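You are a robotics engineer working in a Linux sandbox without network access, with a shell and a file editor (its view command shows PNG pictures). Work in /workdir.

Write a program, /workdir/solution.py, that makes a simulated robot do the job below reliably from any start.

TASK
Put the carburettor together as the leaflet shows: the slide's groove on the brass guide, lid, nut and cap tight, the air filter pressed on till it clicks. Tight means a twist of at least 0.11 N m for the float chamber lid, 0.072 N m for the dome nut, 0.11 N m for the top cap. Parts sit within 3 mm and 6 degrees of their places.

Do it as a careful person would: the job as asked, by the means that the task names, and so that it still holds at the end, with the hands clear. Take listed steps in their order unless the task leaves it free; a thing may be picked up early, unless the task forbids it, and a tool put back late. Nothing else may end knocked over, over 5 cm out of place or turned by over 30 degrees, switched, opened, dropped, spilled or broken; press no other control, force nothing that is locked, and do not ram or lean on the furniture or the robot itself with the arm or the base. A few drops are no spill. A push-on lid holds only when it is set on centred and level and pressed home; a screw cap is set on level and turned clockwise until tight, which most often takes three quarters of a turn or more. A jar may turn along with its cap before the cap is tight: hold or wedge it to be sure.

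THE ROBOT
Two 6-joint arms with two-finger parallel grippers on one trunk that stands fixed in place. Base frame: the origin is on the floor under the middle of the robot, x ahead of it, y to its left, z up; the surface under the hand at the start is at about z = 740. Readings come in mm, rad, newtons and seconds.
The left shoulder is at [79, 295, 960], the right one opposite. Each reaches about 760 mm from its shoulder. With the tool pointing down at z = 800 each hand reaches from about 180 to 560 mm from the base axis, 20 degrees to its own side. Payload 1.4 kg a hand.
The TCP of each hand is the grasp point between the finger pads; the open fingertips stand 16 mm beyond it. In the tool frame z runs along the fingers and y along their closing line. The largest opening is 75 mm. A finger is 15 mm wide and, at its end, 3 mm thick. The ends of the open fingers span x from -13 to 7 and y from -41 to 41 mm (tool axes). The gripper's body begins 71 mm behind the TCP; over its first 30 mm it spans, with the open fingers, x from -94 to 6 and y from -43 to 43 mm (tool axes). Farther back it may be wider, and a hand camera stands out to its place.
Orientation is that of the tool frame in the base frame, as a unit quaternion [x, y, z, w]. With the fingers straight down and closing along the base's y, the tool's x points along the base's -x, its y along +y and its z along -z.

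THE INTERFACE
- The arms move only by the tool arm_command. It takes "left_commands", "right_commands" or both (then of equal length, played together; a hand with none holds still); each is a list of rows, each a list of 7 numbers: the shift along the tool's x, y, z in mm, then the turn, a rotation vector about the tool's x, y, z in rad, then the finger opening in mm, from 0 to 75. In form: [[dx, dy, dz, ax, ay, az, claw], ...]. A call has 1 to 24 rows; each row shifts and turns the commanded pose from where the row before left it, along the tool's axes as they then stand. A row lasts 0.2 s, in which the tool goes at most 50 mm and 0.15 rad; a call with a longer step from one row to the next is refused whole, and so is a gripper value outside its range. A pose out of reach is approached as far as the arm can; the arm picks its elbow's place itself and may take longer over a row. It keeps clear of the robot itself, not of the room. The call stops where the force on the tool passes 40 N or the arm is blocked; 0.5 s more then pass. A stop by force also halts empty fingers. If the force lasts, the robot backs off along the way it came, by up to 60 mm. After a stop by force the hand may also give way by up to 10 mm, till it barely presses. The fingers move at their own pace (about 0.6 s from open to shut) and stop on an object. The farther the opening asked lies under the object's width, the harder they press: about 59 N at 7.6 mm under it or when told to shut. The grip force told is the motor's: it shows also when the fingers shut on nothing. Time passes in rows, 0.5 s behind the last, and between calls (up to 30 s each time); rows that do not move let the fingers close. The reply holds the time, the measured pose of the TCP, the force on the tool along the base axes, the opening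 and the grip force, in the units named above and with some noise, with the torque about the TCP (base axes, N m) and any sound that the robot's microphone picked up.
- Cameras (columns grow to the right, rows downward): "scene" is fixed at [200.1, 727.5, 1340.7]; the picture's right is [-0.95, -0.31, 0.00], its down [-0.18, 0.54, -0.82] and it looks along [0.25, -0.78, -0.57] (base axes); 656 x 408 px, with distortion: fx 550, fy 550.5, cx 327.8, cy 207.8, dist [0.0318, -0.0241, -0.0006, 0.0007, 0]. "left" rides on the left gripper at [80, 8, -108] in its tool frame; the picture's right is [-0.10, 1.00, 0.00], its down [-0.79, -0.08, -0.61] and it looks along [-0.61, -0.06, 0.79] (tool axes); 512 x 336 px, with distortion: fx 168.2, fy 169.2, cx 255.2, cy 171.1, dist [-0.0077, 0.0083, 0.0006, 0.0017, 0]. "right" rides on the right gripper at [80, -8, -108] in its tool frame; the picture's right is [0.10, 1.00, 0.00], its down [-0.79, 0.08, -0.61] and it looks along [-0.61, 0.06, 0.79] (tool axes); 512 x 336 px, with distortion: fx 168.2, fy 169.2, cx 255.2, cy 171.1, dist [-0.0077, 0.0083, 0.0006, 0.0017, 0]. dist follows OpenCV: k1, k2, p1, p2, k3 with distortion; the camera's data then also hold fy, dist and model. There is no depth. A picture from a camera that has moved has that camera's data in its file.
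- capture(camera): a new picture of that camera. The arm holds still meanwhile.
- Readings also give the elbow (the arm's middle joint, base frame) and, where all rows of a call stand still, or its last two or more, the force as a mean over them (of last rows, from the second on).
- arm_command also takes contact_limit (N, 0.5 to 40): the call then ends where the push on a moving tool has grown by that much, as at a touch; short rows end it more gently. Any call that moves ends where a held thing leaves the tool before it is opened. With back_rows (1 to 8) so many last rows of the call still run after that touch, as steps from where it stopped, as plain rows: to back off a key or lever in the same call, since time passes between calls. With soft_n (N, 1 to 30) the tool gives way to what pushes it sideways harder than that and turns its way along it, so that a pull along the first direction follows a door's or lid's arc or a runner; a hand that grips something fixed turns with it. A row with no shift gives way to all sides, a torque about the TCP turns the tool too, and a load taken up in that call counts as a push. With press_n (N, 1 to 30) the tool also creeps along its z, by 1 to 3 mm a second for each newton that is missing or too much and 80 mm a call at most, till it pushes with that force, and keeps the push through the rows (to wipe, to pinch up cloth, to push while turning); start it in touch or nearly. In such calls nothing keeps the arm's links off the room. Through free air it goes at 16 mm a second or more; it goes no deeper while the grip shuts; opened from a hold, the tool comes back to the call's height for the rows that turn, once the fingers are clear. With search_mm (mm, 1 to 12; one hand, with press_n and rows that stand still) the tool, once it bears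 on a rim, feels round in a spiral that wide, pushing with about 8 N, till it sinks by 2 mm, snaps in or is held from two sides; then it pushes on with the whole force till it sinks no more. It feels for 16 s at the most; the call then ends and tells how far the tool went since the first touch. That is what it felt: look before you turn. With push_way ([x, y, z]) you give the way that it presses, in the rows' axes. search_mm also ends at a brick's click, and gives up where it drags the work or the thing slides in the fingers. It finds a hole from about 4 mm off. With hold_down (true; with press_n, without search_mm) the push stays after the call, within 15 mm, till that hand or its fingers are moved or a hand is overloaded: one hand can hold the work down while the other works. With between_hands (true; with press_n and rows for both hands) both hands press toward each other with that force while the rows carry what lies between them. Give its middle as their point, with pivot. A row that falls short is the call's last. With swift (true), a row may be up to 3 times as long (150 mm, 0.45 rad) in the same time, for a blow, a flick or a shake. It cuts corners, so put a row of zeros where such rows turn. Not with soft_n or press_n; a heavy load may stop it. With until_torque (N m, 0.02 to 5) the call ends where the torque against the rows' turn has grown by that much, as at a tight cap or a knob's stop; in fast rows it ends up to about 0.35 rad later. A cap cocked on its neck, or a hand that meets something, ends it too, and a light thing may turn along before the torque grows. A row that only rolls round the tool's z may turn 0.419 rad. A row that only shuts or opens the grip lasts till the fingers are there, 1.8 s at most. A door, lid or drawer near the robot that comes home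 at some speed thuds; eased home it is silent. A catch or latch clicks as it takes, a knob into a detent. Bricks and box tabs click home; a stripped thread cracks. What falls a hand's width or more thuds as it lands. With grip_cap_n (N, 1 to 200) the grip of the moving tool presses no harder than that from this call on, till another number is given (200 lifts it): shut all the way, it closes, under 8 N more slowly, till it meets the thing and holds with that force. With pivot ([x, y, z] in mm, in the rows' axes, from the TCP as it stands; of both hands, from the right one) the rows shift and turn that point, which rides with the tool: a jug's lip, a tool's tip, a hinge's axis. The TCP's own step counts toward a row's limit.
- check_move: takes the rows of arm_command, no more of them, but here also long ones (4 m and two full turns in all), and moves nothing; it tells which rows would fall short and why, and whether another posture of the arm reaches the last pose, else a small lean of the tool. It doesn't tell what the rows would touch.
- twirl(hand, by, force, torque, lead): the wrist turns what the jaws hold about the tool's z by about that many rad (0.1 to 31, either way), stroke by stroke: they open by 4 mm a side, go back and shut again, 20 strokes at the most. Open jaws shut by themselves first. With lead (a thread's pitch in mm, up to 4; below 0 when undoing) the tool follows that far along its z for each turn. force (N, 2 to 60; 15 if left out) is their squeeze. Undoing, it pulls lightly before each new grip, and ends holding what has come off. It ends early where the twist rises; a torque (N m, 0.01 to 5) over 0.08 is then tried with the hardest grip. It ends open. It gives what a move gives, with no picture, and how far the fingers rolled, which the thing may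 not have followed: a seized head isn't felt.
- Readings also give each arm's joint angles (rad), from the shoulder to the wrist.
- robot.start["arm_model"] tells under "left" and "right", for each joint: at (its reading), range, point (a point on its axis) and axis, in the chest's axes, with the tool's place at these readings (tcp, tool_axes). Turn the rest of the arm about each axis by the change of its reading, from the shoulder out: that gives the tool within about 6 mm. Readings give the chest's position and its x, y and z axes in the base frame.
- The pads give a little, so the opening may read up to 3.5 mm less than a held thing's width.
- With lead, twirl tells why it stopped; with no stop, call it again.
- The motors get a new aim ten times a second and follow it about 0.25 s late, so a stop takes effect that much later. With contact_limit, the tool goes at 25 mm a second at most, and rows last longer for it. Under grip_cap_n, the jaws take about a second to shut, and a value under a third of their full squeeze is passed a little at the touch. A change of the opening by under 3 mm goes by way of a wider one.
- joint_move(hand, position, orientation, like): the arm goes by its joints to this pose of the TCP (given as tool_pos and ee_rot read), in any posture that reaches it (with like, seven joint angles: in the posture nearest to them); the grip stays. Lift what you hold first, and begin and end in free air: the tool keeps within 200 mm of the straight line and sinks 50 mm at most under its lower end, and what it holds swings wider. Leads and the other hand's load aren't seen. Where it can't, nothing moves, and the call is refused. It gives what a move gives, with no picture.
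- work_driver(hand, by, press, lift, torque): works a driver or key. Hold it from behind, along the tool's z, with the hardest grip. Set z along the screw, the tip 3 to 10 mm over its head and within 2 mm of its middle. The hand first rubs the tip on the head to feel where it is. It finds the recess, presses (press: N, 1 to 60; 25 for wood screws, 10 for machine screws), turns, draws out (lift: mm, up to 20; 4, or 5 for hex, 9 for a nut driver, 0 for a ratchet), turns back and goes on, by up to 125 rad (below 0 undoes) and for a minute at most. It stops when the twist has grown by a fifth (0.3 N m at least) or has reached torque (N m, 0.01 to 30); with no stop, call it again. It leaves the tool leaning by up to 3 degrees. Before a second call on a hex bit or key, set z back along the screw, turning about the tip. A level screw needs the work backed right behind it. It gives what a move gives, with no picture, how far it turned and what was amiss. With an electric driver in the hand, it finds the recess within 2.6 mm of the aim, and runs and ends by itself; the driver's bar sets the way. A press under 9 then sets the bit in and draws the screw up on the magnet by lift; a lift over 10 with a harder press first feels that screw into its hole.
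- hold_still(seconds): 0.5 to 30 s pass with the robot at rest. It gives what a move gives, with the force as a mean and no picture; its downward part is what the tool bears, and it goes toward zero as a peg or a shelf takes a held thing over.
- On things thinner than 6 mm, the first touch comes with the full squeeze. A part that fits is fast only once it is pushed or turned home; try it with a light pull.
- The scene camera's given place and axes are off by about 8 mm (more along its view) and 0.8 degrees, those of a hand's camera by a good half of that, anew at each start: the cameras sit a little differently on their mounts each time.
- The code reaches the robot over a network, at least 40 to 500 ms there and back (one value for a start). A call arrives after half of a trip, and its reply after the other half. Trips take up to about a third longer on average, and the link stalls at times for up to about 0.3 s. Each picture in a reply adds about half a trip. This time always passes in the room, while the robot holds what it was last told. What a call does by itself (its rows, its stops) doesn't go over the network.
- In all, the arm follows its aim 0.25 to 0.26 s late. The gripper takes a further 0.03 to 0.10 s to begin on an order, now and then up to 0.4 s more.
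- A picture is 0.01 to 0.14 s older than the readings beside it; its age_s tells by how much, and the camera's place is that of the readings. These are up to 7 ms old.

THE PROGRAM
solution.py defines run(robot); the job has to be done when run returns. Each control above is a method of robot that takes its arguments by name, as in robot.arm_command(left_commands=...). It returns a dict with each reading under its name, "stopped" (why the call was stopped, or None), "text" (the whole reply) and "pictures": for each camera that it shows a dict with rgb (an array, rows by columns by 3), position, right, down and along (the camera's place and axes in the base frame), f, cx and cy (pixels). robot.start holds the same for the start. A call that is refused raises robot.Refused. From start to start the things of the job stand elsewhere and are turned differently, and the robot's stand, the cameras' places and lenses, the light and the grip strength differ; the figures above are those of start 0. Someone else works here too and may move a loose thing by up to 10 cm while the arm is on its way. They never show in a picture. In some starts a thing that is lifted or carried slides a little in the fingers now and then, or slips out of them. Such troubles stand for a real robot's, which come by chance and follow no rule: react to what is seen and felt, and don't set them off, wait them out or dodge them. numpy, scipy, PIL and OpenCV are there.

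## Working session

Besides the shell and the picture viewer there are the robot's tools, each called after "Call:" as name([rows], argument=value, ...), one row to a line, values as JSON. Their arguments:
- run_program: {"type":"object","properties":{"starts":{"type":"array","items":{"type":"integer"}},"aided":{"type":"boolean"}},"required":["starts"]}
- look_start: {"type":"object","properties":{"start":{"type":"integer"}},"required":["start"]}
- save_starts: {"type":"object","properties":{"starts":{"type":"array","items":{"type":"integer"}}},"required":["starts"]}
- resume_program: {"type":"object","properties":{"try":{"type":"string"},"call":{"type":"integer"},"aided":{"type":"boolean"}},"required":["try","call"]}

Start 0 reads:
time: 0.0
left_tool_pos: [323.2, 229.3, 974.0]
left_ee_rot: [0.002, 1.0, 0.004, 0.0]
left_ft_force: [-1.2, -0.2, -0.9]
left_ft_torque: [0.03, -0.01, -0.03]
left_opening: 74.9
left_grasp_force: 0.1
left_joint angles: [0.23, 0.166, 0.0, 1.67, 1.309, 1.578, 0.225]
left_elbow: [121.8, 286.1, 1220.1]
right_tool_pos: [269.3, -61.1, 974.8]
right_ee_rot: [-0.008, 1.0, -0.002, 0.013]
right_ft_force: [-0.2, 0.9, -0.3]
right_ft_torque: [0.0, -0.05, -0.01]
right_opening: 74.9
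right_grasp_force: 0.0
right_joint angles: [0.768, 0.279, 0.0, 1.522, 1.325, 1.592, 0.752]
right_elbow: [127.1, -236.1, 1214.0]
chest position: [0.0, -0.1, 960.1]
chest axes: [[1.0, 0.0, 0.0], [0.0, 1.0, 0.0], [0.0, 0.0, 1.0]]
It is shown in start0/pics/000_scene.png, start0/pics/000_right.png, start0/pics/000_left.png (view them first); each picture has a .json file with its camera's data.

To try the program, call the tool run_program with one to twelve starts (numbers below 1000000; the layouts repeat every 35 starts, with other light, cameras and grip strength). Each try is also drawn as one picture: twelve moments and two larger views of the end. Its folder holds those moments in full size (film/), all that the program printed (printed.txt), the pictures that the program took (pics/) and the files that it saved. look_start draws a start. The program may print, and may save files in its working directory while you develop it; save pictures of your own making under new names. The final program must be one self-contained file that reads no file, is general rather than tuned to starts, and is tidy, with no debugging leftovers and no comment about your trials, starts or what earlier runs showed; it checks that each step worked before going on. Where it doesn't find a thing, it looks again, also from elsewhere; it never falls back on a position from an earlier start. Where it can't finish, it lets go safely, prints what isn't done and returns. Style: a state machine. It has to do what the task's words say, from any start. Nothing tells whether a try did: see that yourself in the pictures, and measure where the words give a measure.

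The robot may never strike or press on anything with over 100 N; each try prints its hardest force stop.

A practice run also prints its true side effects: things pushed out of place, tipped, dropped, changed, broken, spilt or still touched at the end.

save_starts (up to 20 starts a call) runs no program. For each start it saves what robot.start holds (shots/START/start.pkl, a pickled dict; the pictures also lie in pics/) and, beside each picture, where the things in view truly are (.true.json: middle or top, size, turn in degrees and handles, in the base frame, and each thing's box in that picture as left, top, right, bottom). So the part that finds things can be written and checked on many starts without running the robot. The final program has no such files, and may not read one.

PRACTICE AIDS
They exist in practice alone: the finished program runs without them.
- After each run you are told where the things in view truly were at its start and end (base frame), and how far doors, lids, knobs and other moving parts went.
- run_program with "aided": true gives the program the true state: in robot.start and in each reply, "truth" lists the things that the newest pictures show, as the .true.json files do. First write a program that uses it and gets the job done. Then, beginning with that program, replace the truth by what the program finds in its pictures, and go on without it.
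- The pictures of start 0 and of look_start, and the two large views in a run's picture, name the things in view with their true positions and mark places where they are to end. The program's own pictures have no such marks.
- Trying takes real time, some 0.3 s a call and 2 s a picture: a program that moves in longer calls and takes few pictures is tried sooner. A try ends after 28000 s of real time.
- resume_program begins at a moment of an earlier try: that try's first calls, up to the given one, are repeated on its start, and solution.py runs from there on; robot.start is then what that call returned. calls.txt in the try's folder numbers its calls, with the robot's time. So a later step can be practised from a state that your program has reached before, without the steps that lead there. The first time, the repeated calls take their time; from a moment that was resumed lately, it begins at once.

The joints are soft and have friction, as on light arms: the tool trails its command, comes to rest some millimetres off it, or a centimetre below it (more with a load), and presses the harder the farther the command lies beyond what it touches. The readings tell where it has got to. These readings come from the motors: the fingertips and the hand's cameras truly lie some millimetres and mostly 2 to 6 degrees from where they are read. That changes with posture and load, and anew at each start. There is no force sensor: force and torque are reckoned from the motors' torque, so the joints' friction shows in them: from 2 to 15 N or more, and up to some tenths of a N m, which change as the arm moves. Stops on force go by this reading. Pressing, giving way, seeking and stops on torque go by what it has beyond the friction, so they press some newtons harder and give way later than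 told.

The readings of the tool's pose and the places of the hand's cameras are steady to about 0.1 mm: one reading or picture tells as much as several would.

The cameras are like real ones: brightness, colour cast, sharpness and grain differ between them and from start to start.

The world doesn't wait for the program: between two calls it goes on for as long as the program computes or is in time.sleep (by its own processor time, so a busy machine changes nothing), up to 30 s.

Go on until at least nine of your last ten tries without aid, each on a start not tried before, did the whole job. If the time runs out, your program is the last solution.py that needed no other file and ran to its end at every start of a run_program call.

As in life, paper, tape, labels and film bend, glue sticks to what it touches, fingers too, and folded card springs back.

```bash
cd /workdir; ls -laR . | head -50; cat start0/pics/*.json; nproc; free -g; python3 -V
```

```text
.:
total 16
drwxr-xr-x  4 agent agent 4096 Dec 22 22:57 .
drwxr-xr-x 22 root  root  4096 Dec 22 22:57 ..
drwxr-xr-x  2 agent agent 4096 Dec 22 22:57 pics
drwxr-xr-x  3 agent agent 4096 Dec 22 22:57 start0

./pics:
total 8
drwxr-xr-x 2 agent agent 4096 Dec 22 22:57 .
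drwxr-xr-x 4 agent agent 4096 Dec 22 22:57 ..

./start0:
total 12
drwxr-xr-x 3 agent agent 4096 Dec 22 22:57 .
drwxr-xr-x 4 agent agent 4096 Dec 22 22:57 ..
drwxr-xr-x 2 agent agent 4096 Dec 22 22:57 pics

./start0/pics:
total 884
drwxr-xr-x 2 agent agent   4096 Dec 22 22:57 .
drwxr-xr-x 3 agent agent   4096 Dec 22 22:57 ..
-rw-r--r-- 1 agent agent    274 Jan  1  1970 000_left.json
-rw-r--r-- 1 agent agent 240609 Jan  1  1970 000_left.png
-rw-r--r-- 1 agent agent    275 Jan  1  1970 000_right.json
-rw-r--r-- 1 agent agent 222485 Jan  1  1970 000_right.png
-rw-r--r-- 1 agent agent    276 Jan  1  1970 000_scene.json
-rw-r--r-- 1 agent agent 416391 Jan  1  1970 000_scene.png
{"position": [243.4, 237.0, 1081.2], "right": [0.102, 0.9948, 0.0076], "down": [0.7872, -0.0854, 0.6108], "along": [0.6082, -0.0563, -0.7917], "f": 168.2, "cx": 255.2, "cy": 171.1, "fy": 169.2, "dist": [-0.0077, 0.0083, 0.0006, 0.0017, 0], "model": "radial", "age_s": 0.025}{"position": [187.8, -69.8, 1079.9], "right": [-0.1124, 0.9936, -0.0073], "down": [0.7702, 0.0918, 0.6311], "along": [0.6277, 0.0654, -0.7757], "f": 168.2, "cx": 255.2, "cy": 171.1, "fy": 169.2, "dist": [-0.0077, 0.0083, 0.0006, 0.0017, 0], "model": "radial", "age_s": 0.021}{"position": [200.1, 727.5, 1340.7], "right": [-0.9509, -0.3096, 0.0], "down": [-0.1771, 0.5441, -0.8201], "along": [0.2539, -0.7798, -0.5722], "f": 550.0, "cx": 327.8, "cy": 207.8, "fy": 550.5, "dist": [0.0318, -0.0241, -0.0006, 0.0007, 0], "model": "radial", "age_s": 0.063}2
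               total        used        free      shared  buff/cache   available
Mem:               3           0           3           0           0           3
Swap:              0           0           0
Python 3.13.15
```

View /workdir/start0/pics/000_scene.png

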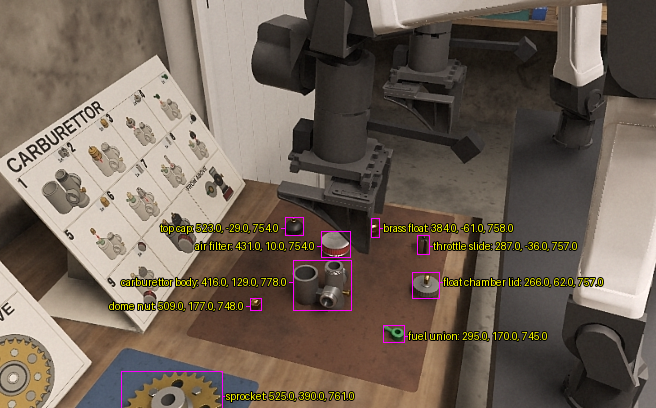

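View /workdir/start0/pics/000_right.png

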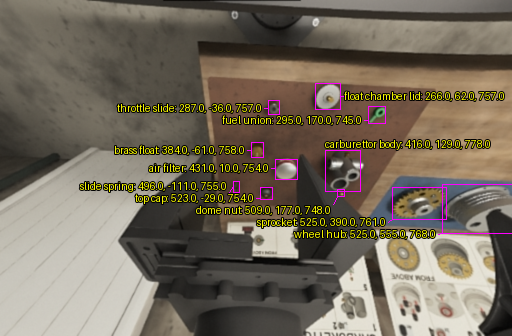

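View /workdir/start0/pics/000_left.png

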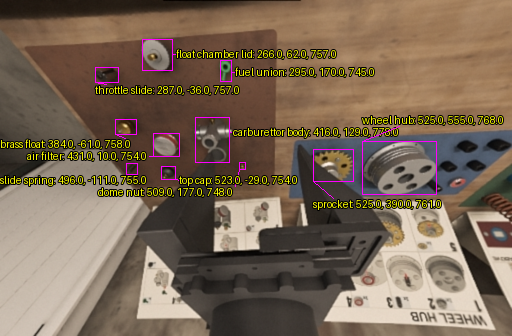

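Call:
save_starts(starts=[0,1,2,3,4,5,6,7,8,9,10,11,12,13,14,15,16,17,18,19])

```text
shots/0: start.pkl, pics/000_scene.true.json, pics/000_right.true.json, pics/000_left.true.json
shots/1: start.pkl, pics/000_scene.true.json, pics/000_right.true.json, pics/000_left.true.json
shots/2: start.pkl, pics/000_scene.true.json, pics/000_right.true.json, pics/000_left.true.json
shots/3: start.pkl, pics/000_scene.true.json, pics/000_right.true.json, pics/000_left.true.json
shots/4: start.pkl, pics/000_scene.true.json, pics/000_right.true.json, pics/000_left.true.json
shots/5: start.pkl, pics/000_scene.true.json, pics/000_right.true.json, pics/000_left.true.json
shots/6: start.pkl, pics/000_scene.true.json, pics/000_right.true.json, pics/000_left.true.json
shots/7: start.pkl, pics/000_scene.true.json, pics/000_right.true.json, pics/000_left.true.json
shots/8: start.pkl, pics/000_scene.true.json, pics/000_right.true.json, pics/000_left.true.json
shots/9: start.pkl, pics/000_scene.true.json, pics/000_right.true.json, pics/000_left.true.json
shots/10: start.pkl, pics/000_scene.true.json, pics/000_right.true.json, pics/000_left.true.json
shots/11: start.pkl, pics/000_scene.true.json, pics/000_right.true.json, pics/000_left.true.json
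shots/12: start.pkl, pics/000_scene.true.json, pics/000_right.true.json, pics/000_left.true.json
shots/13: start.pkl, pics/000_scene.true.json, pics/000_right.true.json, pics/000_left.true.json
shots/14: start.pkl, pics/000_scene.true.json, pics/000_right.true.json, pics/000_left.true.json
shots/15: start.pkl, pics/000_scene.true.json, pics/000_right.true.json, pics/000_left.true.json
shots/16: start.pkl, pics/000_scene.true.json, pics/000_right.true.json, pics/000_left.true.json
shots/17: start.pkl, pics/000_scene.true.json, pics/000_right.true.json, pics/000_left.true.json
shots/18: start.pkl, pics/000_scene.true.json, pics/000_right.true.json, pics/000_left.true.json
shots/19: start.pkl, pics/000_scene.true.json, pics/000_right.true.json, pics/000_left.true.json
```

Call:
look_start(start=1)

```text
time: 0.0
left_tool_pos: [307.2, 139.7, 977.6]
left_ee_rot: [-0.01, 1.0, 0.002, 0.013]
left_ft_force: [0.2, 0.3, -0.9]
left_ft_torque: [0.02, -0.05, 0.05]
left_opening: 75.0
left_grasp_force: 0.1
left_joint angles: [0.51, 0.209, 0.0, 1.6, 1.312, 1.587, 0.529]
left_elbow: [124.9, 264.0, 1218.1]
right_tool_pos: [307.6, -139.7, 980.6]
right_ee_rot: [-0.005, 1.0, 0.003, 0.013]
right_ft_force: [-0.6, -0.7, -0.2]
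right_ft_torque: [0.0, -0.02, -0.01]
right_opening: 75.0
right_grasp_force: 0.0
right_joint angles: [0.508, 0.209, 0.0, 1.588, 1.319, 1.58, 0.497]
right_elbow: [125.1, -263.9, 1217.9]
chest position: [0.1, -0.1, 959.9]
chest axes: [[1.0, 0.0004, 0.0], [-0.0004, 1.0, 0.0], [0.0, 0.0, 1.0]]
pictures: runs/002_start1/pics/000_scene.png, runs/002_start1/pics/000_right.png, runs/002_start1/pics/000_left.png
```

```bash
cd /workdir; ls shots/0 shots/0/pics; cat shots/0/pics/000_scene.true.json; echo; cat shots/0/pics/000_left.true.json; echo; python3 -c "
import pickle
d=pickle.load(open('shots/0/start.pkl','rb'))
for k,v in d.items():
    if k=='pictures':
        for c,p in v.items(): print(c,{a:(b if a!='rgb' else b.shape) for a,b in p.items()})
    else: print(k,v)
"; pip list 2>/dev/null
```

```text
shots/0:
pics
start.pkl

shots/0/pics:
000_left.json
000_left.png
000_left.true.json
000_right.json
000_right.png
000_right.true.json
000_scene.json
000_scene.png
000_scene.true.json
{"time_s": 0.0, "things": [{"name": "carburettor body", "centre": [416.0, 129.0, 778.0], "size": [90.0, 60.0, 76.0], "yaw": 180.0, "tilt": 0, "foot_top_z": [740.0, 816.0], "box": [293, 260, 351, 310]}, {"name": "brass float", "centre": [384.0, -61.0, 758.0], "size": [28.0, 28.0, 36.0], "yaw": 13.0, "tilt": 0, "foot_top_z": [740.0, 776.0], "box": [371, 218, 379, 237]}, {"name": "fuel union", "centre": [295.0, 170.0, 745.0], "size": [32.0, 18.0, 11.0], "yaw": 158.0, "tilt": 0, "foot_top_z": [740.0, 751.0], "box": [383, 325, 404, 342]}, {"name": "throttle slide", "centre": [287.0, -36.0, 757.0], "size": [17.0, 17.0, 34.0], "yaw": 119.0, "tilt": 0, "foot_top_z": [740.0, 774.0], "box": [417, 235, 429, 254]}, {"name": "slide spring", "centre": [496.0, -111.0, 755.0], "size": [13.0, 13.0, 30.0], "yaw":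 -169.0, "tilt": 0, "foot_top_z": [740.0, 770.0]}, {"name": "float chamber lid", "centre": [266.0, 62.0, 757.0], "size": [42.0, 42.0, 34.0], "yaw": 159.0, "tilt": 0, "foot_top_z": [740.0, 774.0], "box": [412, 272, 439, 298]}, {"name": "dome nut", "centre": [509.0, 177.0, 748.0], "size": [16.0, 14.0, 16.0], "yaw": 75.0, "tilt": 0, "foot_top_z": [740.0, 756.0], "box": [250, 298, 261, 310]}, {"name": "top cap", "centre": [523.0, -29.0, 754.0], "size": [34.0, 34.0, 29.0], "yaw": -26.0, "tilt": 0, "foot_top_z": [740.0, 769.0], "box": [285, 217, 303, 235]}, {"name": "air filter", "centre": [431.0, 10.0, 754.0], "size": [49.0, 49.0, 28.0], "yaw": -180.0, "tilt": 0, "foot_top_z": [740.0, 768.0], "box": [321, 231, 350, 257]}, {"name": "sprocket", "centre": [525.0, 390.0, 761.0], "size": [119.0, 119.0, 42.0], "yaw": -70.0, "tilt": 0, "foot_top_z": [740.0, 782.0], "box": [121, 371, 222, 417]}, {"name": "wheel hub", "centre": [525.0, 555.0, 768.0], "size": [132.0, 132.0, 56.0], "yaw": -90.0, "tilt": 0, "foot_top_z": [740.0, 796.0]}]}
{"time_s": 0.0, "things": [{"name": "carburettor body", "centre": [416.0, 129.0, 778.0], "size": [90.0, 60.0, 76.0], "yaw": 180.0, "tilt": 0, "foot_top_z": [740.0, 816.0], "box": [195, 117, 229, 162]}, {"name": "brass float", "centre": [384.0, -61.0, 758.0], "size": [28.0, 28.0, 36.0], "yaw": 13.0, "tilt": 0, "foot_top_z": [740.0, 776.0], "box": [115, 119, 136, 134]}, {"name": "fuel union", "centre": [295.0, 170.0, 745.0], "size": [32.0, 18.0, 11.0], "yaw": 158.0, "tilt": 0, "foot_top_z": [740.0, 751.0], "box": [220, 60, 231, 81]}, {"name": "throttle slide", "centre": [287.0, -36.0, 757.0], "size": [17.0, 17.0, 34.0], "yaw": 119.0, "tilt": 0, "foot_top_z": [740.0, 774.0], "box": [95, 67, 118, 82]}, {"name": "slide spring", "centre": [496.0, -111.0, 755.0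], "size": [13.0, 13.0, 30.0], "yaw": -169.0, "tilt": 0, "foot_top_z": [740.0, 770.0], "box": [126, 163, 137, 174]}, {"name": "float chamber lid", "centre": [266.0, 62.0, 757.0], "size": [42.0, 42.0, 34.0], "yaw": 159.0, "tilt": 0, "foot_top_z": [740.0, 774.0], "box": [142, 39, 172, 70]}, {"name": "dome nut", "centre": [509.0, 177.0, 748.0], "size": [16.0, 14.0, 16.0], "yaw": 75.0, "tilt": 0, "foot_top_z": [740.0, 756.0], "box": [239, 162, 245, 169]}, {"name": "top cap", "centre": [523.0, -29.0, 754.0], "size": [34.0, 34.0, 29.0], "yaw": -26.0, "tilt": 0, "foot_top_z": [740.0, 769.0], "box": [161, 166, 175, 179]}, {"name": "air filter", "centre": [431.0, 10.0, 754.0], "size": [49.0, 49.0, 28.0], "yaw": -180.0, "tilt": 0, "foot_top_z": [740.0, 768.0], "box": [153, 133, 179, 156]}, {"name": "sprocket", "centre": [525.0, 390.0, 761.0], "size": [119.0, 119.0, 42.0], "yaw": -70.0, "tilt": 0, "foot_top_z": [740.0, 782.0], "box": [313, 149, 353, 181]}, {"name": "wheel hub", "centre": [525.0, 555.0, 768.0], "size": [132.0, 132.0, 56.0], "yaw": -90.0, "tilt": 0, "foot_top_z": [740.0, 796.0], "box": [362, 141, 436, 194]}]}
stopped None
text time: 0.0
left_tool_pos: [323.2, 229.3, 974.0]
left_ee_rot: [0.002, 1.0, 0.004, 0.0]
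left_ft_force: [-1.2, -0.2, -0.9]
left_ft_torque: [0.03, -0.01, -0.03]
left_opening: 74.9
left_grasp_force: 0.1
left_joint angles: [0.23, 0.166, 0.0, 1.67, 1.309, 1.578, 0.225]
left_elbow: [121.8, 286.1, 1220.1]
right_tool_pos: [269.3, -61.1, 974.8]
right_ee_rot: [-0.008, 1.0, -0.002, 0.013]
right_ft_force: [-0.2, 0.9, -0.3]
right_ft_torque: [0.0, -0.05, -0.01]
right_opening: 74.9
right_grasp_force: 0.0
right_joint angles: [0.768, 0.279, 0.0, 1.522, 1.325, 1.592, 0.752]
right_elbow: [127.1, -236.1, 1214.0]
chest position: [0.0, -0.1, 960.1]
chest axes: [[1.0, 0.0, 0.0], [0.0, 1.0, 0.0], [0.0, 0.0, 1.0]]
time 0.0
left_tool_pos [323.2, 229.3, 974.0]
left_ee_rot [0.002, 1.0, 0.004, 0.0]
left_ft_force [-1.2, -0.2, -0.9]
left_ft_torque [0.03, -0.01, -0.03]
left_opening 74.9
left_grasp_force 0.1
left_joint angles [0.23, 0.166, 0.0, 1.67, 1.309, 1.578, 0.225]
left_elbow [121.8, 286.1, 1220.1]
right_tool_pos [269.3, -61.1, 974.8]
right_ee_rot [-0.008, 1.0, -0.002, 0.013]
right_ft_force [-0.2, 0.9, -0.3]
right_ft_torque [0.0, -0.05, -0.01]
right_opening 74.9
right_grasp_force 0.0
right_joint angles [0.768, 0.279, 0.0, 1.522, 1.325, 1.592, 0.752]
right_elbow [127.1, -236.1, 1214.0]
chest position [0.0, -0.1, 960.1]
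chest axes [[1.0, 0.0, 0.0], [0.0, 1.0, 0.0], [0.0, 0.0, 1.0]]
scene {'position': array([ 200.1,  727.5, 1340.7]), 'right': array([-0.9509, -0.3096,  0.    ]), 'down': array([-0.1771,  0.5441, -0.8201]), 'along': array([ 0.2539, -0.7798, -0.5722]), 'f': 550.0, 'cx': 327.8, 'cy': 207.8, 'fy': 550.5, 'dist': array([ 0.0318, -0.0241, -0.0006,  0.0007,  0.    ]), 'model': 'radial', 'age_s': 0.063, 'rgb': (408, 656, 3)}
right {'position': array([ 187.8,  -69.8, 1079.9]), 'right': array([-0.1124,  0.9936, -0.0073]), 'down': array([0.7702, 0.0918, 0.6311]), 'along': array([ 0.6277,  0.0654, -0.7757]), 'f': 168.2, 'cx': 255.2, 'cy': 171.1, 'fy': 169.2, 'dist': array([-0.0077,  0.0083,  0.0006,  0.0017,  0.    ]), 'model': 'radial', 'age_s': 0.021, 'rgb': (336, 512, 3)}
left {'position': array([ 243.4,  237. , 1081.2]), 'right': array([0.102 , 0.9948, 0.0076]), 'down': array([ 0.7872, -0.0854,  0.6108]), 'along': array([ 0.6082, -0.0563, -0.7917]), 'f': 168.2, 'cx': 255.2, 'cy': 171.1, 'fy': 169.2, 'dist': array([-0.0077,  0.0083,  0.0006,  0.0017,  0.    ]), 'model': 'radial', 'age_s': 0.025, 'rgb': (336, 512, 3)}
arm_model {'left': {'at': [0.23003, 0.16528, 0.0, 1.66958, 1.30812, 1.57778, 0.22567], 'range': [[-2.58309, 3.01942], [-1.53589, 2.05949], [0.0, 0.0], [0.03491, 3.05433], [-1.53589, 1.53589], [0.03491, 3.10669], [-2.05949, 2.05949]], 'point': [[60.0, 300.0, -40.9], [79.5, 295.4, 0.0], [79.5, 295.4, 0.0], [121.8, 285.5, 260.4], [367.3, 228.0, 254.3], [405.6, 219.0, 180.3], [367.2, 228.3, 145.0]], 'axis': [[0.0, 0.0, -1.0], [0.2281, 0.9737, 0.0], [0.0, 0.0, 0.0], [0.2281, 0.9737, 0.0], [0.2281, 0.9737, 0.0], [0.9737, -0.2281, -0.0015], [-0.0001, -0.0072, 1.0]], 'slides': [False, False, False, False, False, False, False], 'tcp': [323.2, 229.4, 14.0], 'tool_axes': [[-1.0,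 0.0044, -0.0001], [0.0044, 1.0, 0.0072], [0.0001, 0.0072, -1.0]]}, 'right': {'at': [0.7676, 0.27925, 0.0, 1.52245, 1.32488, 1.59244, 0.75206], 'range': [[-2.58309, 3.01942], [-1.53589, 2.05949], [0.0, 0.0], [0.03491, 3.05433], [-1.53589, 1.53589], [0.03491, 3.10669], [-2.05949, 2.05949]], 'point': [[60.0, -300.0, -40.9], [74.4, -286.1, 0.0], [74.4, -286.1, 0.0], [126.7, -235.6, 253.8], [308.2, -60.4, 256.1], [337.5, -32.2, 182.7], [310.0, -59.9, 146.8]], 'axis': [[0.0, 0.0, 1.0], [-0.6944, 0.7196, 0.0], [0.0, 0.0, 0.0], [-0.6944, 0.7196, 0.0], [-0.6944, 0.7196, 0.0], [-0.7195, -0.6943, -0.015], [0.0259, -0.0052, -0.9997]], 'slides': [False, False, False, False, False, False, False], 'tcp': [269.4, -61.2, 14.8], 'tool_axes': [[-0.9996, -0.0153, -0.0258], [-0.0152, 0.9999, -0.0056], [0.0259, -0.0052, -0.9997]]}}
```

View /workdir/runs/002_start1/pics/000_scene.png

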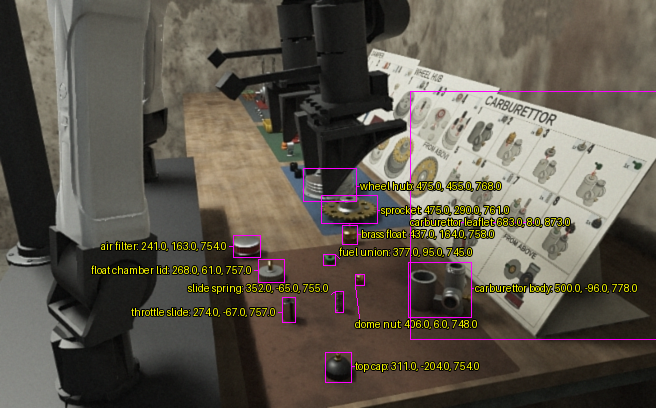

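View /workdir/view/scenes0.png

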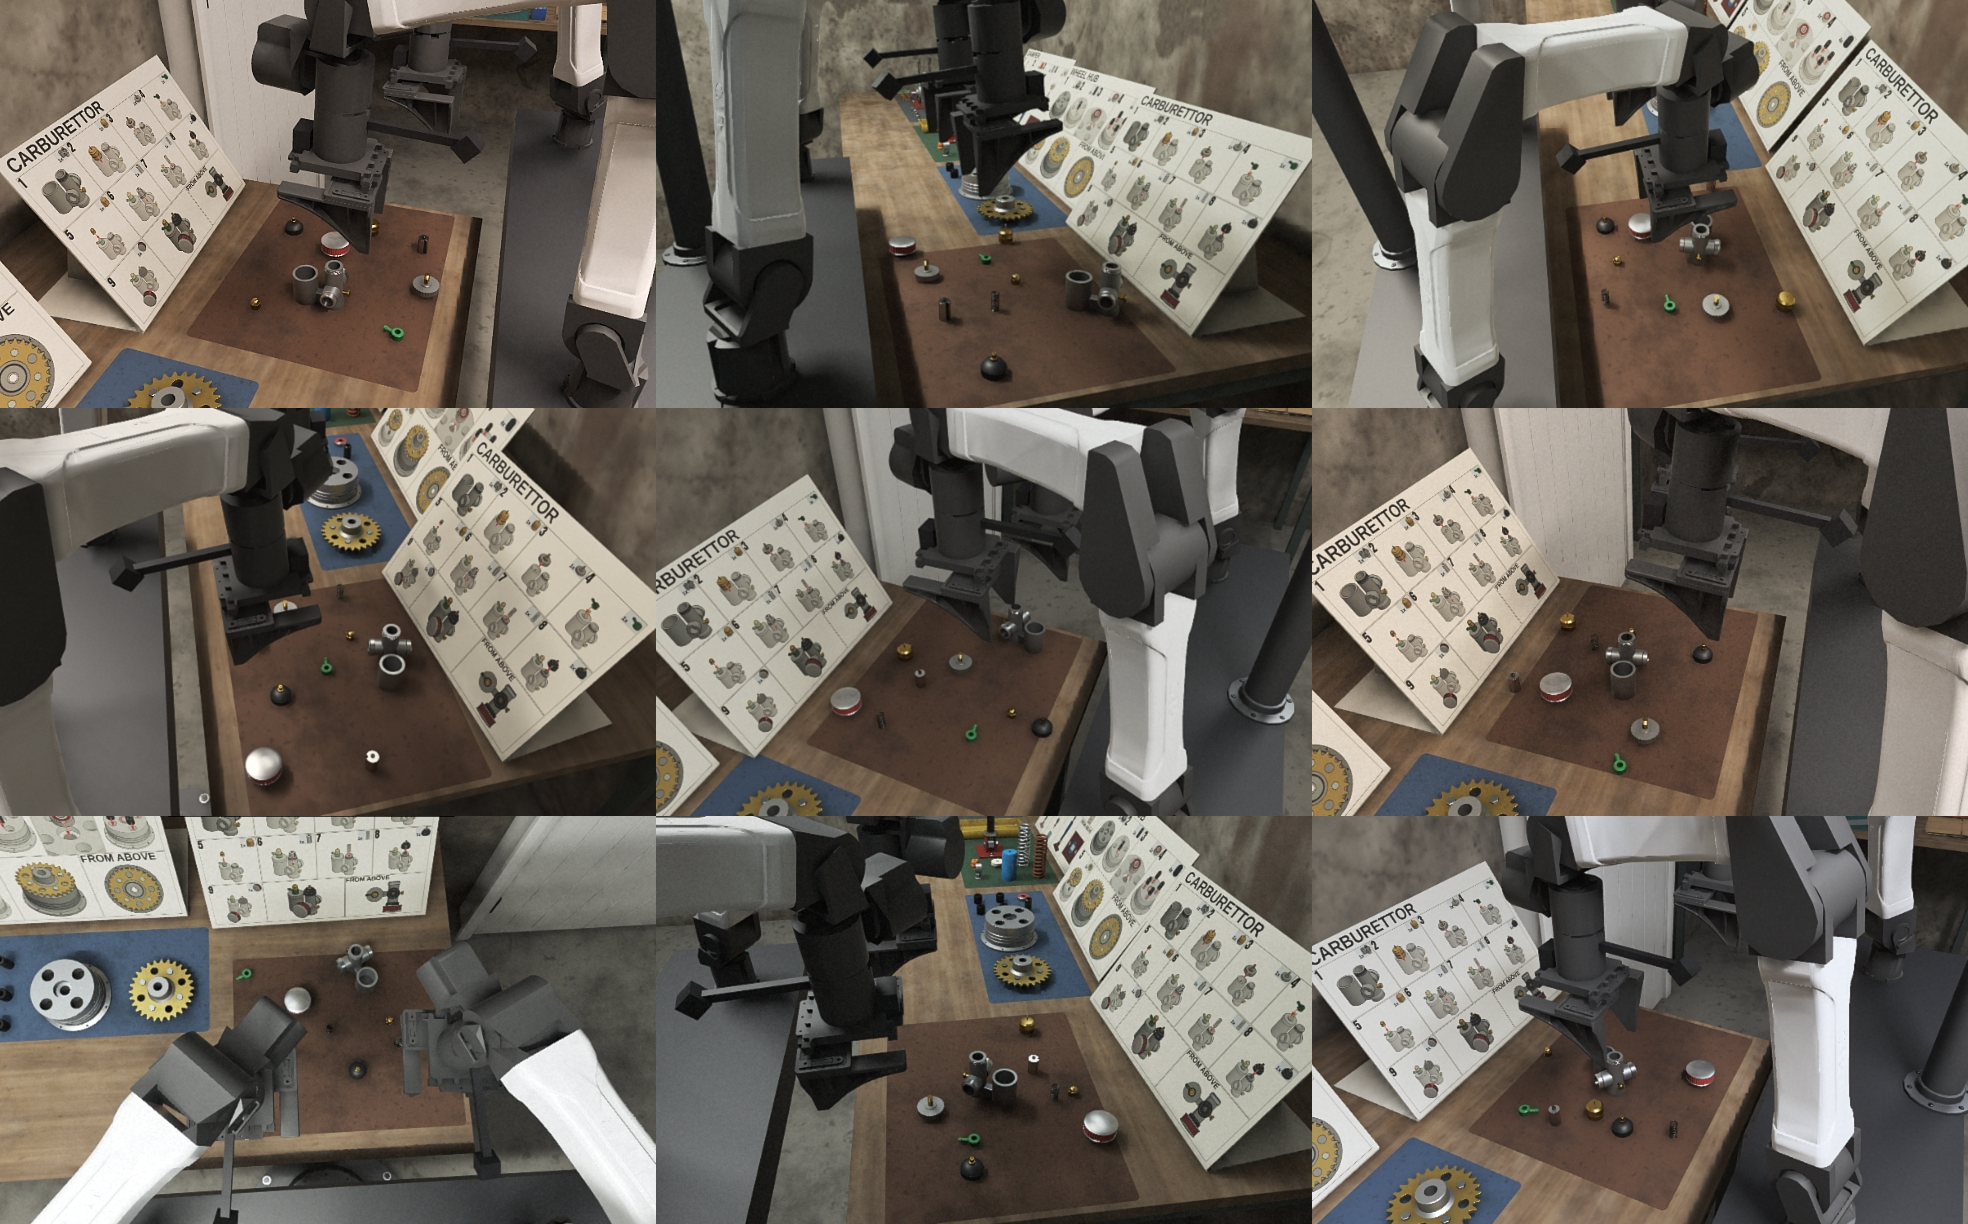

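Call:
save_starts(starts=[20,21,22,23,24,25,26,27,28,29,30,31,32,33,34])

```text
shots/20: start.pkl, pics/000_scene.true.json, pics/000_right.true.json, pics/000_left.true.json
shots/21: start.pkl, pics/000_scene.true.json, pics/000_right.true.json, pics/000_left.true.json
shots/22: start.pkl, pics/000_scene.true.json, pics/000_right.true.json, pics/000_left.true.json
shots/23: start.pkl, pics/000_scene.true.json, pics/000_right.true.json, pics/000_left.true.json
shots/24: start.pkl, pics/000_scene.true.json, pics/000_right.true.json, pics/000_left.true.json
shots/25: start.pkl, pics/000_scene.true.json, pics/000_right.true.json, pics/000_left.true.json
shots/26: start.pkl, pics/000_scene.true.json, pics/000_right.true.json, pics/000_left.true.json
shots/27: start.pkl, pics/000_scene.true.json, pics/000_right.true.json, pics/000_left.true.json
shots/28: start.pkl, pics/000_scene.true.json, pics/000_right.true.json, pics/000_left.true.json
shots/29: start.pkl, pics/000_scene.true.json, pics/000_right.true.json, pics/000_left.true.json
shots/30: start.pkl, pics/000_scene.true.json, pics/000_right.true.json, pics/000_left.true.json
shots/31: start.pkl, pics/000_scene.true.json, pics/000_right.true.json, pics/000_left.true.json
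shots/32: start.pkl, pics/000_scene.true.json, pics/000_right.true.json, pics/000_left.true.json
shots/33: start.pkl, pics/000_scene.true.json, pics/000_right.true.json, pics/000_left.true.json
shots/34: start.pkl, pics/000_scene.true.json, pics/000_right.true.json, pics/000_left.true.json
```

```bash
cd /workdir; cat > dev/leaf.py <<'E'
import sys; sys.path.insert(0,'/workdir/dev')
from sheet import *
im=load(3)['pictures']['scene']['rgb']
cv2.imwrite('view/a.png',cv2.resize(im[30:360,370:656],None,fx=4,fy=4,interpolation=cv2.INTER_CUBIC)[...,::-1])
im=load(0)['pictures']['scene']['rgb']
cv2.imwrite('view/b.png',cv2.resize(im[50:340,0:460],None,fx=4,fy=4,interpolation=cv2.INTER_CUBIC)[...,::-1])
E
python3 dev/leaf.py
python3 - <<'E'
import json,glob
for s in range(35):
    T={}
    for f in glob.glob(f'/workdir/shots/{s}/pics/*.true.json'):
        for t in json.load(open(f))['things']: T[t['name']]=t
    print(s,' '.join(f"{n.split()[-1]}({t['centre'][0]:.0f},{t['centre'][1]:.0f},{t['foot_top_z'][0]:.0f};{t['yaw']:.0f})" for n,t in sorted(T.items()) if n not in('sprocket','wheel hub')))
E
```

```text
0 filter(431,10,740;-180) float(384,-61,740;13) body(416,129,740;180) nut(509,177,740;75) lid(266,62,740;159) union(295,170,740;158) spring(496,-111,740;-169) slide(287,-36,740;119) cap(523,-29,740;-26)
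1 filter(241,163,740;-149) float(437,164,740;85) body(500,-96,740;-35) leaflet(683,8,740;-89) nut(406,6,740;109) lid(268,61,740;61) union(377,95,740;-77) spring(352,-65,740;159) slide(274,-67,740;-75) cap(311,-204,740;118)
2 filter(329,71,740;9) float(524,-130,740;70) body(424,9,740;-107) leaflet(707,-8,740;-89) nut(274,7,740;-75) lid(415,-116,740;-98) union(343,-95,740;-90) spring(244,-70,740;-62) slide(482,162,740;-42) cap(265,94,740;6)
3 filter(273,-132,740;17) float(292,98,740;11) body(493,2,740;76) leaflet(676,26,740;-83) nut(455,80,740;11) lid(356,157,740;-24) union(399,26,740;-101) spring(461,179,740;-107) slide(422,-158,740;167) cap(318,-13,740;79)
4 filter(564,171,740;-178) float(536,24,740;-72) body(352,-102,740;-17) nut(303,75,740;165) lid(431,5,740;91) union(346,138,740;96) spring(490,181,740;-46) slide(476,74,740;-42) cap(246,82,740;16)
5 filter(520,-4,740;70) float(570,-165,740;139) body(430,-66,740;-79) nut(454,-178,740;131) lid(363,32,740;-16) union(381,95,740;123) spring(503,-126,740;-58) slide(589,4,740;-14) cap(320,-160,740;44)
6 filter(490,36,740;-99) float(389,63,740;-81) body(542,-80,740;25) nut(445,-135,740;-122) lid(262,138,740;76) union(549,138,740;-66) spring(434,-20,740;2) slide(402,-149,740;146) cap(355,-68,740;-77)
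7 filter(612,7,740;-127) float(551,261,740;-127) body(458,105,740;148) nut(594,93,740;14) lid(365,83,740;-97) union(417,15,740;-10) spring(562,85,740;-179) slide(541,153,740;-7) cap(416,-36,740;-123)
8 filter(296,-7,740;96) float(418,146,740;-5) body(430,63,740;142) nut(574,47,740;13) lid(532,-38,740;-116) union(519,186,740;25) spring(288,131,740;-148) slide(468,185,740;-44) cap(365,153,740;76)
9 filter(564,-20,740;3) float(434,-56,740;71) body(414,-138,740;-1) nut(412,23,740;-89) lid(528,-158,740;-111) union(557,75,740;-97) spring(600,-126,740;-152) slide(617,-92,740;-79) cap(611,-229,740;55)
10 filter(533,133,740;163) float(467,206,740;-18) body(589,14,740;1) nut(362,55,740;34) lid(565,265,740;-71) union(469,148,740;111) spring(342,-24,740;-77) slide(486,54,740;146) cap(416,-75,740;110)
11 filter(607,38,740;-1) float(550,-98,740;18) body(388,-34,740;-152) nut(576,160,740;151) lid(370,208,740;73) union(547,57,740;30) spring(570,-55,740;126) slide(345,-153,740;-41) cap(448,-132,740;-55)
12 filter(317,155,740;-102) float(529,190,740;30) body(452,124,740;-78) nut(264,3,740;-128) lid(467,24,740;148) union(342,256,740;-174) spring(276,48,740;-4) slide(250,-60,740;37) cap(425,-61,740;-3)
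13 filter(487,-206,740;-10) float(479,-43,740;-166) body(259,-84,740;99) nut(300,-221,740;150) lid(265,136,740;-143) union(343,-75,740;-78) spring(352,-167,740;22) slide(428,0,740;-143) cap(398,68,740;145) leaflet(724,455,740;-90)
14 filter(603,-134,740;-55) float(469,-120,740;-79) body(489,126,740;-101) nut(517,-57,740;-4) lid(478,0,740;-13) union(564,46,740;-113) spring(422,0,740;71) slide(560,-40,740;162) cap(566,140,740;137)
15 filter(249,-17,740;-107) float(513,166,740;89) body(530,55,740;158) leaflet(735,60,740;-94) nut(443,34,740;-59) lid(340,-162,740;-65) union(441,122,740;-170) spring(351,-73,740;-21) slide(414,167,740;0) cap(314,59,740;166)
16 filter(360,183,740;-11) float(570,21,740;91) body(413,-7,740;14) nut(468,-98,740;8) lid(515,160,740;-38) union(342,-159,740;46) spring(619,-101,740;38) slide(649,49,740;23) cap(584,78,740;80)
17 filter(468,61,740;26) float(372,162,740;14) body(423,-132,740;83) nut(368,16,740;-137) lid(548,124,740;44) union(488,-43,740;-28) spring(584,-58,740;92) slide(346,-137,740;36) cap(536,-204,740;28)
18 filter(518,-192,740;23) float(291,-17,740;129) body(485,0,740;-96) nut(325,-257,740;12) lid(266,-178,740;-61) union(229,-76,740;158) spring(387,-185,740;39) slide(422,-195,740;-20) cap(402,-108,740;-81)
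19 filter(330,-118,740;-84) float(188,-20,740;-63) body(434,-96,740;165) leaflet(645,-43,740;-90) nut(191,-127,740;-135) lid(443,-209,740;38) union(292,-35,740;-164) spring(250,-133,740;-13) slide(428,62,740;-162) cap(314,29,740;-121)
20 filter(341,138,740;-33) float(699,134,740;-88) body(451,-150,740;59) leaflet(546,-331,740;-176) nut(568,-38,740;-78) lid(454,96,740;-21) union(479,-39,740;85) spring(390,-31,740;-175) slide(324,-89,740;-75) cap(655,36,740;-9)
21 filter(393,-251,740;-69) float(194,3,740;101) body(307,-89,740;-61) leaflet(642,-66,740;-89) nut(204,-149,740;64) lid(442,-132,740;20) union(472,-68,740;113) spring(255,-205,740;-46) slide(468,60,740;74) cap(277,-260,740;-20)
22 filter(604,-40,740;-144) float(529,202,740;10) body(460,-66,740;98) nut(623,64,740;17) lid(361,205,740;122) union(422,50,740;176) spring(381,-119,740;-45) slide(410,136,740;11) cap(308,82,740;-114)
23 filter(487,-95,740;60) float(557,205,740;-125) body(392,-13,740;-99) nut(569,15,740;29) lid(690,-35,740;-39) union(547,83,740;-44) spring(374,-105,740;-78) slide(498,38,740;90) cap(629,130,740;142)
24 filter(414,-195,740;-141) float(540,-159,740;13) body(284,-118,740;-53) leaflet(693,-52,740;-89) nut(242,-268,740;-131) lid(297,21,740;174) union(351,100,740;-173) spring(357,-262,740;-121) slide(497,-113,740;-17) cap(449,-68,740;97)
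25 filter(436,-102,740;18) float(506,97,740;-16) body(394,23,740;80) nut(557,33,740;-121) lid(342,118,740;98) union(603,2,740;104) spring(613,58,740;83) slide(441,210,740;-139) cap(567,-111,740;20)
26 filter(365,-88,740;-72) float(334,235,740;7) body(542,62,740;-133) nut(403,128,740;-4) lid(423,211,740;-124) union(359,166,740;-35) spring(440,-119,740;73) slide(433,9,740;57) cap(536,208,740;-87)
27 filter(195,-120,740;3) float(439,78,740;49) body(345,-40,740;-151) nut(433,-155,740;-51) lid(247,148,740;39) union(236,-62,740;167) spring(513,-123,740;-13) slide(334,142,740;-144) cap(451,-3,740;-168)
28 filter(404,-139,740;56) float(375,-31,740;-41) body(500,40,740;153) leaflet(698,1,740;-97) nut(225,-34,740;-172) lid(363,131,740;-32) union(280,85,740;155) spring(319,-72,740;94) slide(340,60,740;115) cap(522,-162,740;-99)
29 filter(279,-20,740;93) float(502,196,740;33) body(481,56,740;77) leaflet(723,77,740;-89) nut(394,69,740;171) lid(356,16,740;-76) union(388,209,740;-78) spring(449,137,740;-118) slide(368,-52,740;6) cap(562,-26,740;176)
30 filter(290,-66,740;-1) float(279,106,740;-94) body(498,-68,740;-165) nut(460,-190,740;159) lid(205,164,740;45) union(471,86,740;127) spring(282,-190,740;-63) slide(403,-83,740;6) cap(372,-155,740;-90)
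31 filter(447,72,740;172) float(564,6,740;116) body(432,-66,740;-173) nut(296,-14,740;111) lid(581,254,740;173) union(513,160,740;173) spring(612,44,740;79) slide(544,100,740;-122) cap(392,162,740;100)
32 filter(542,-62,740;10) float(449,-95,740;-86) body(437,18,740;103) nut(360,-102,740;-29) lid(517,52,740;-103) union(355,-12,740;-158) spring(425,95,740;179) slide(348,-186,740;139) cap(578,181,740;-2)
33 filter(393,-131,740;-102) float(276,-193,740;-92) body(422,-5,740;117) nut(344,-66,740;27) lid(420,89,740;-98) union(361,150,740;-113) spring(448,-85,740;-4) slide(472,129,740;31) cap(465,-145,740;29)
34 filter(245,-89,740;155) float(437,-179,740;-61) body(507,-125,740;90) leaflet(662,-17,740;-93) nut(463,10,740;-98) lid(290,70,740;-162) union(319,-136,740;114) spring(342,55,740;-133) slide(427,68,740;-9) cap(313,-34,740;-171)
```

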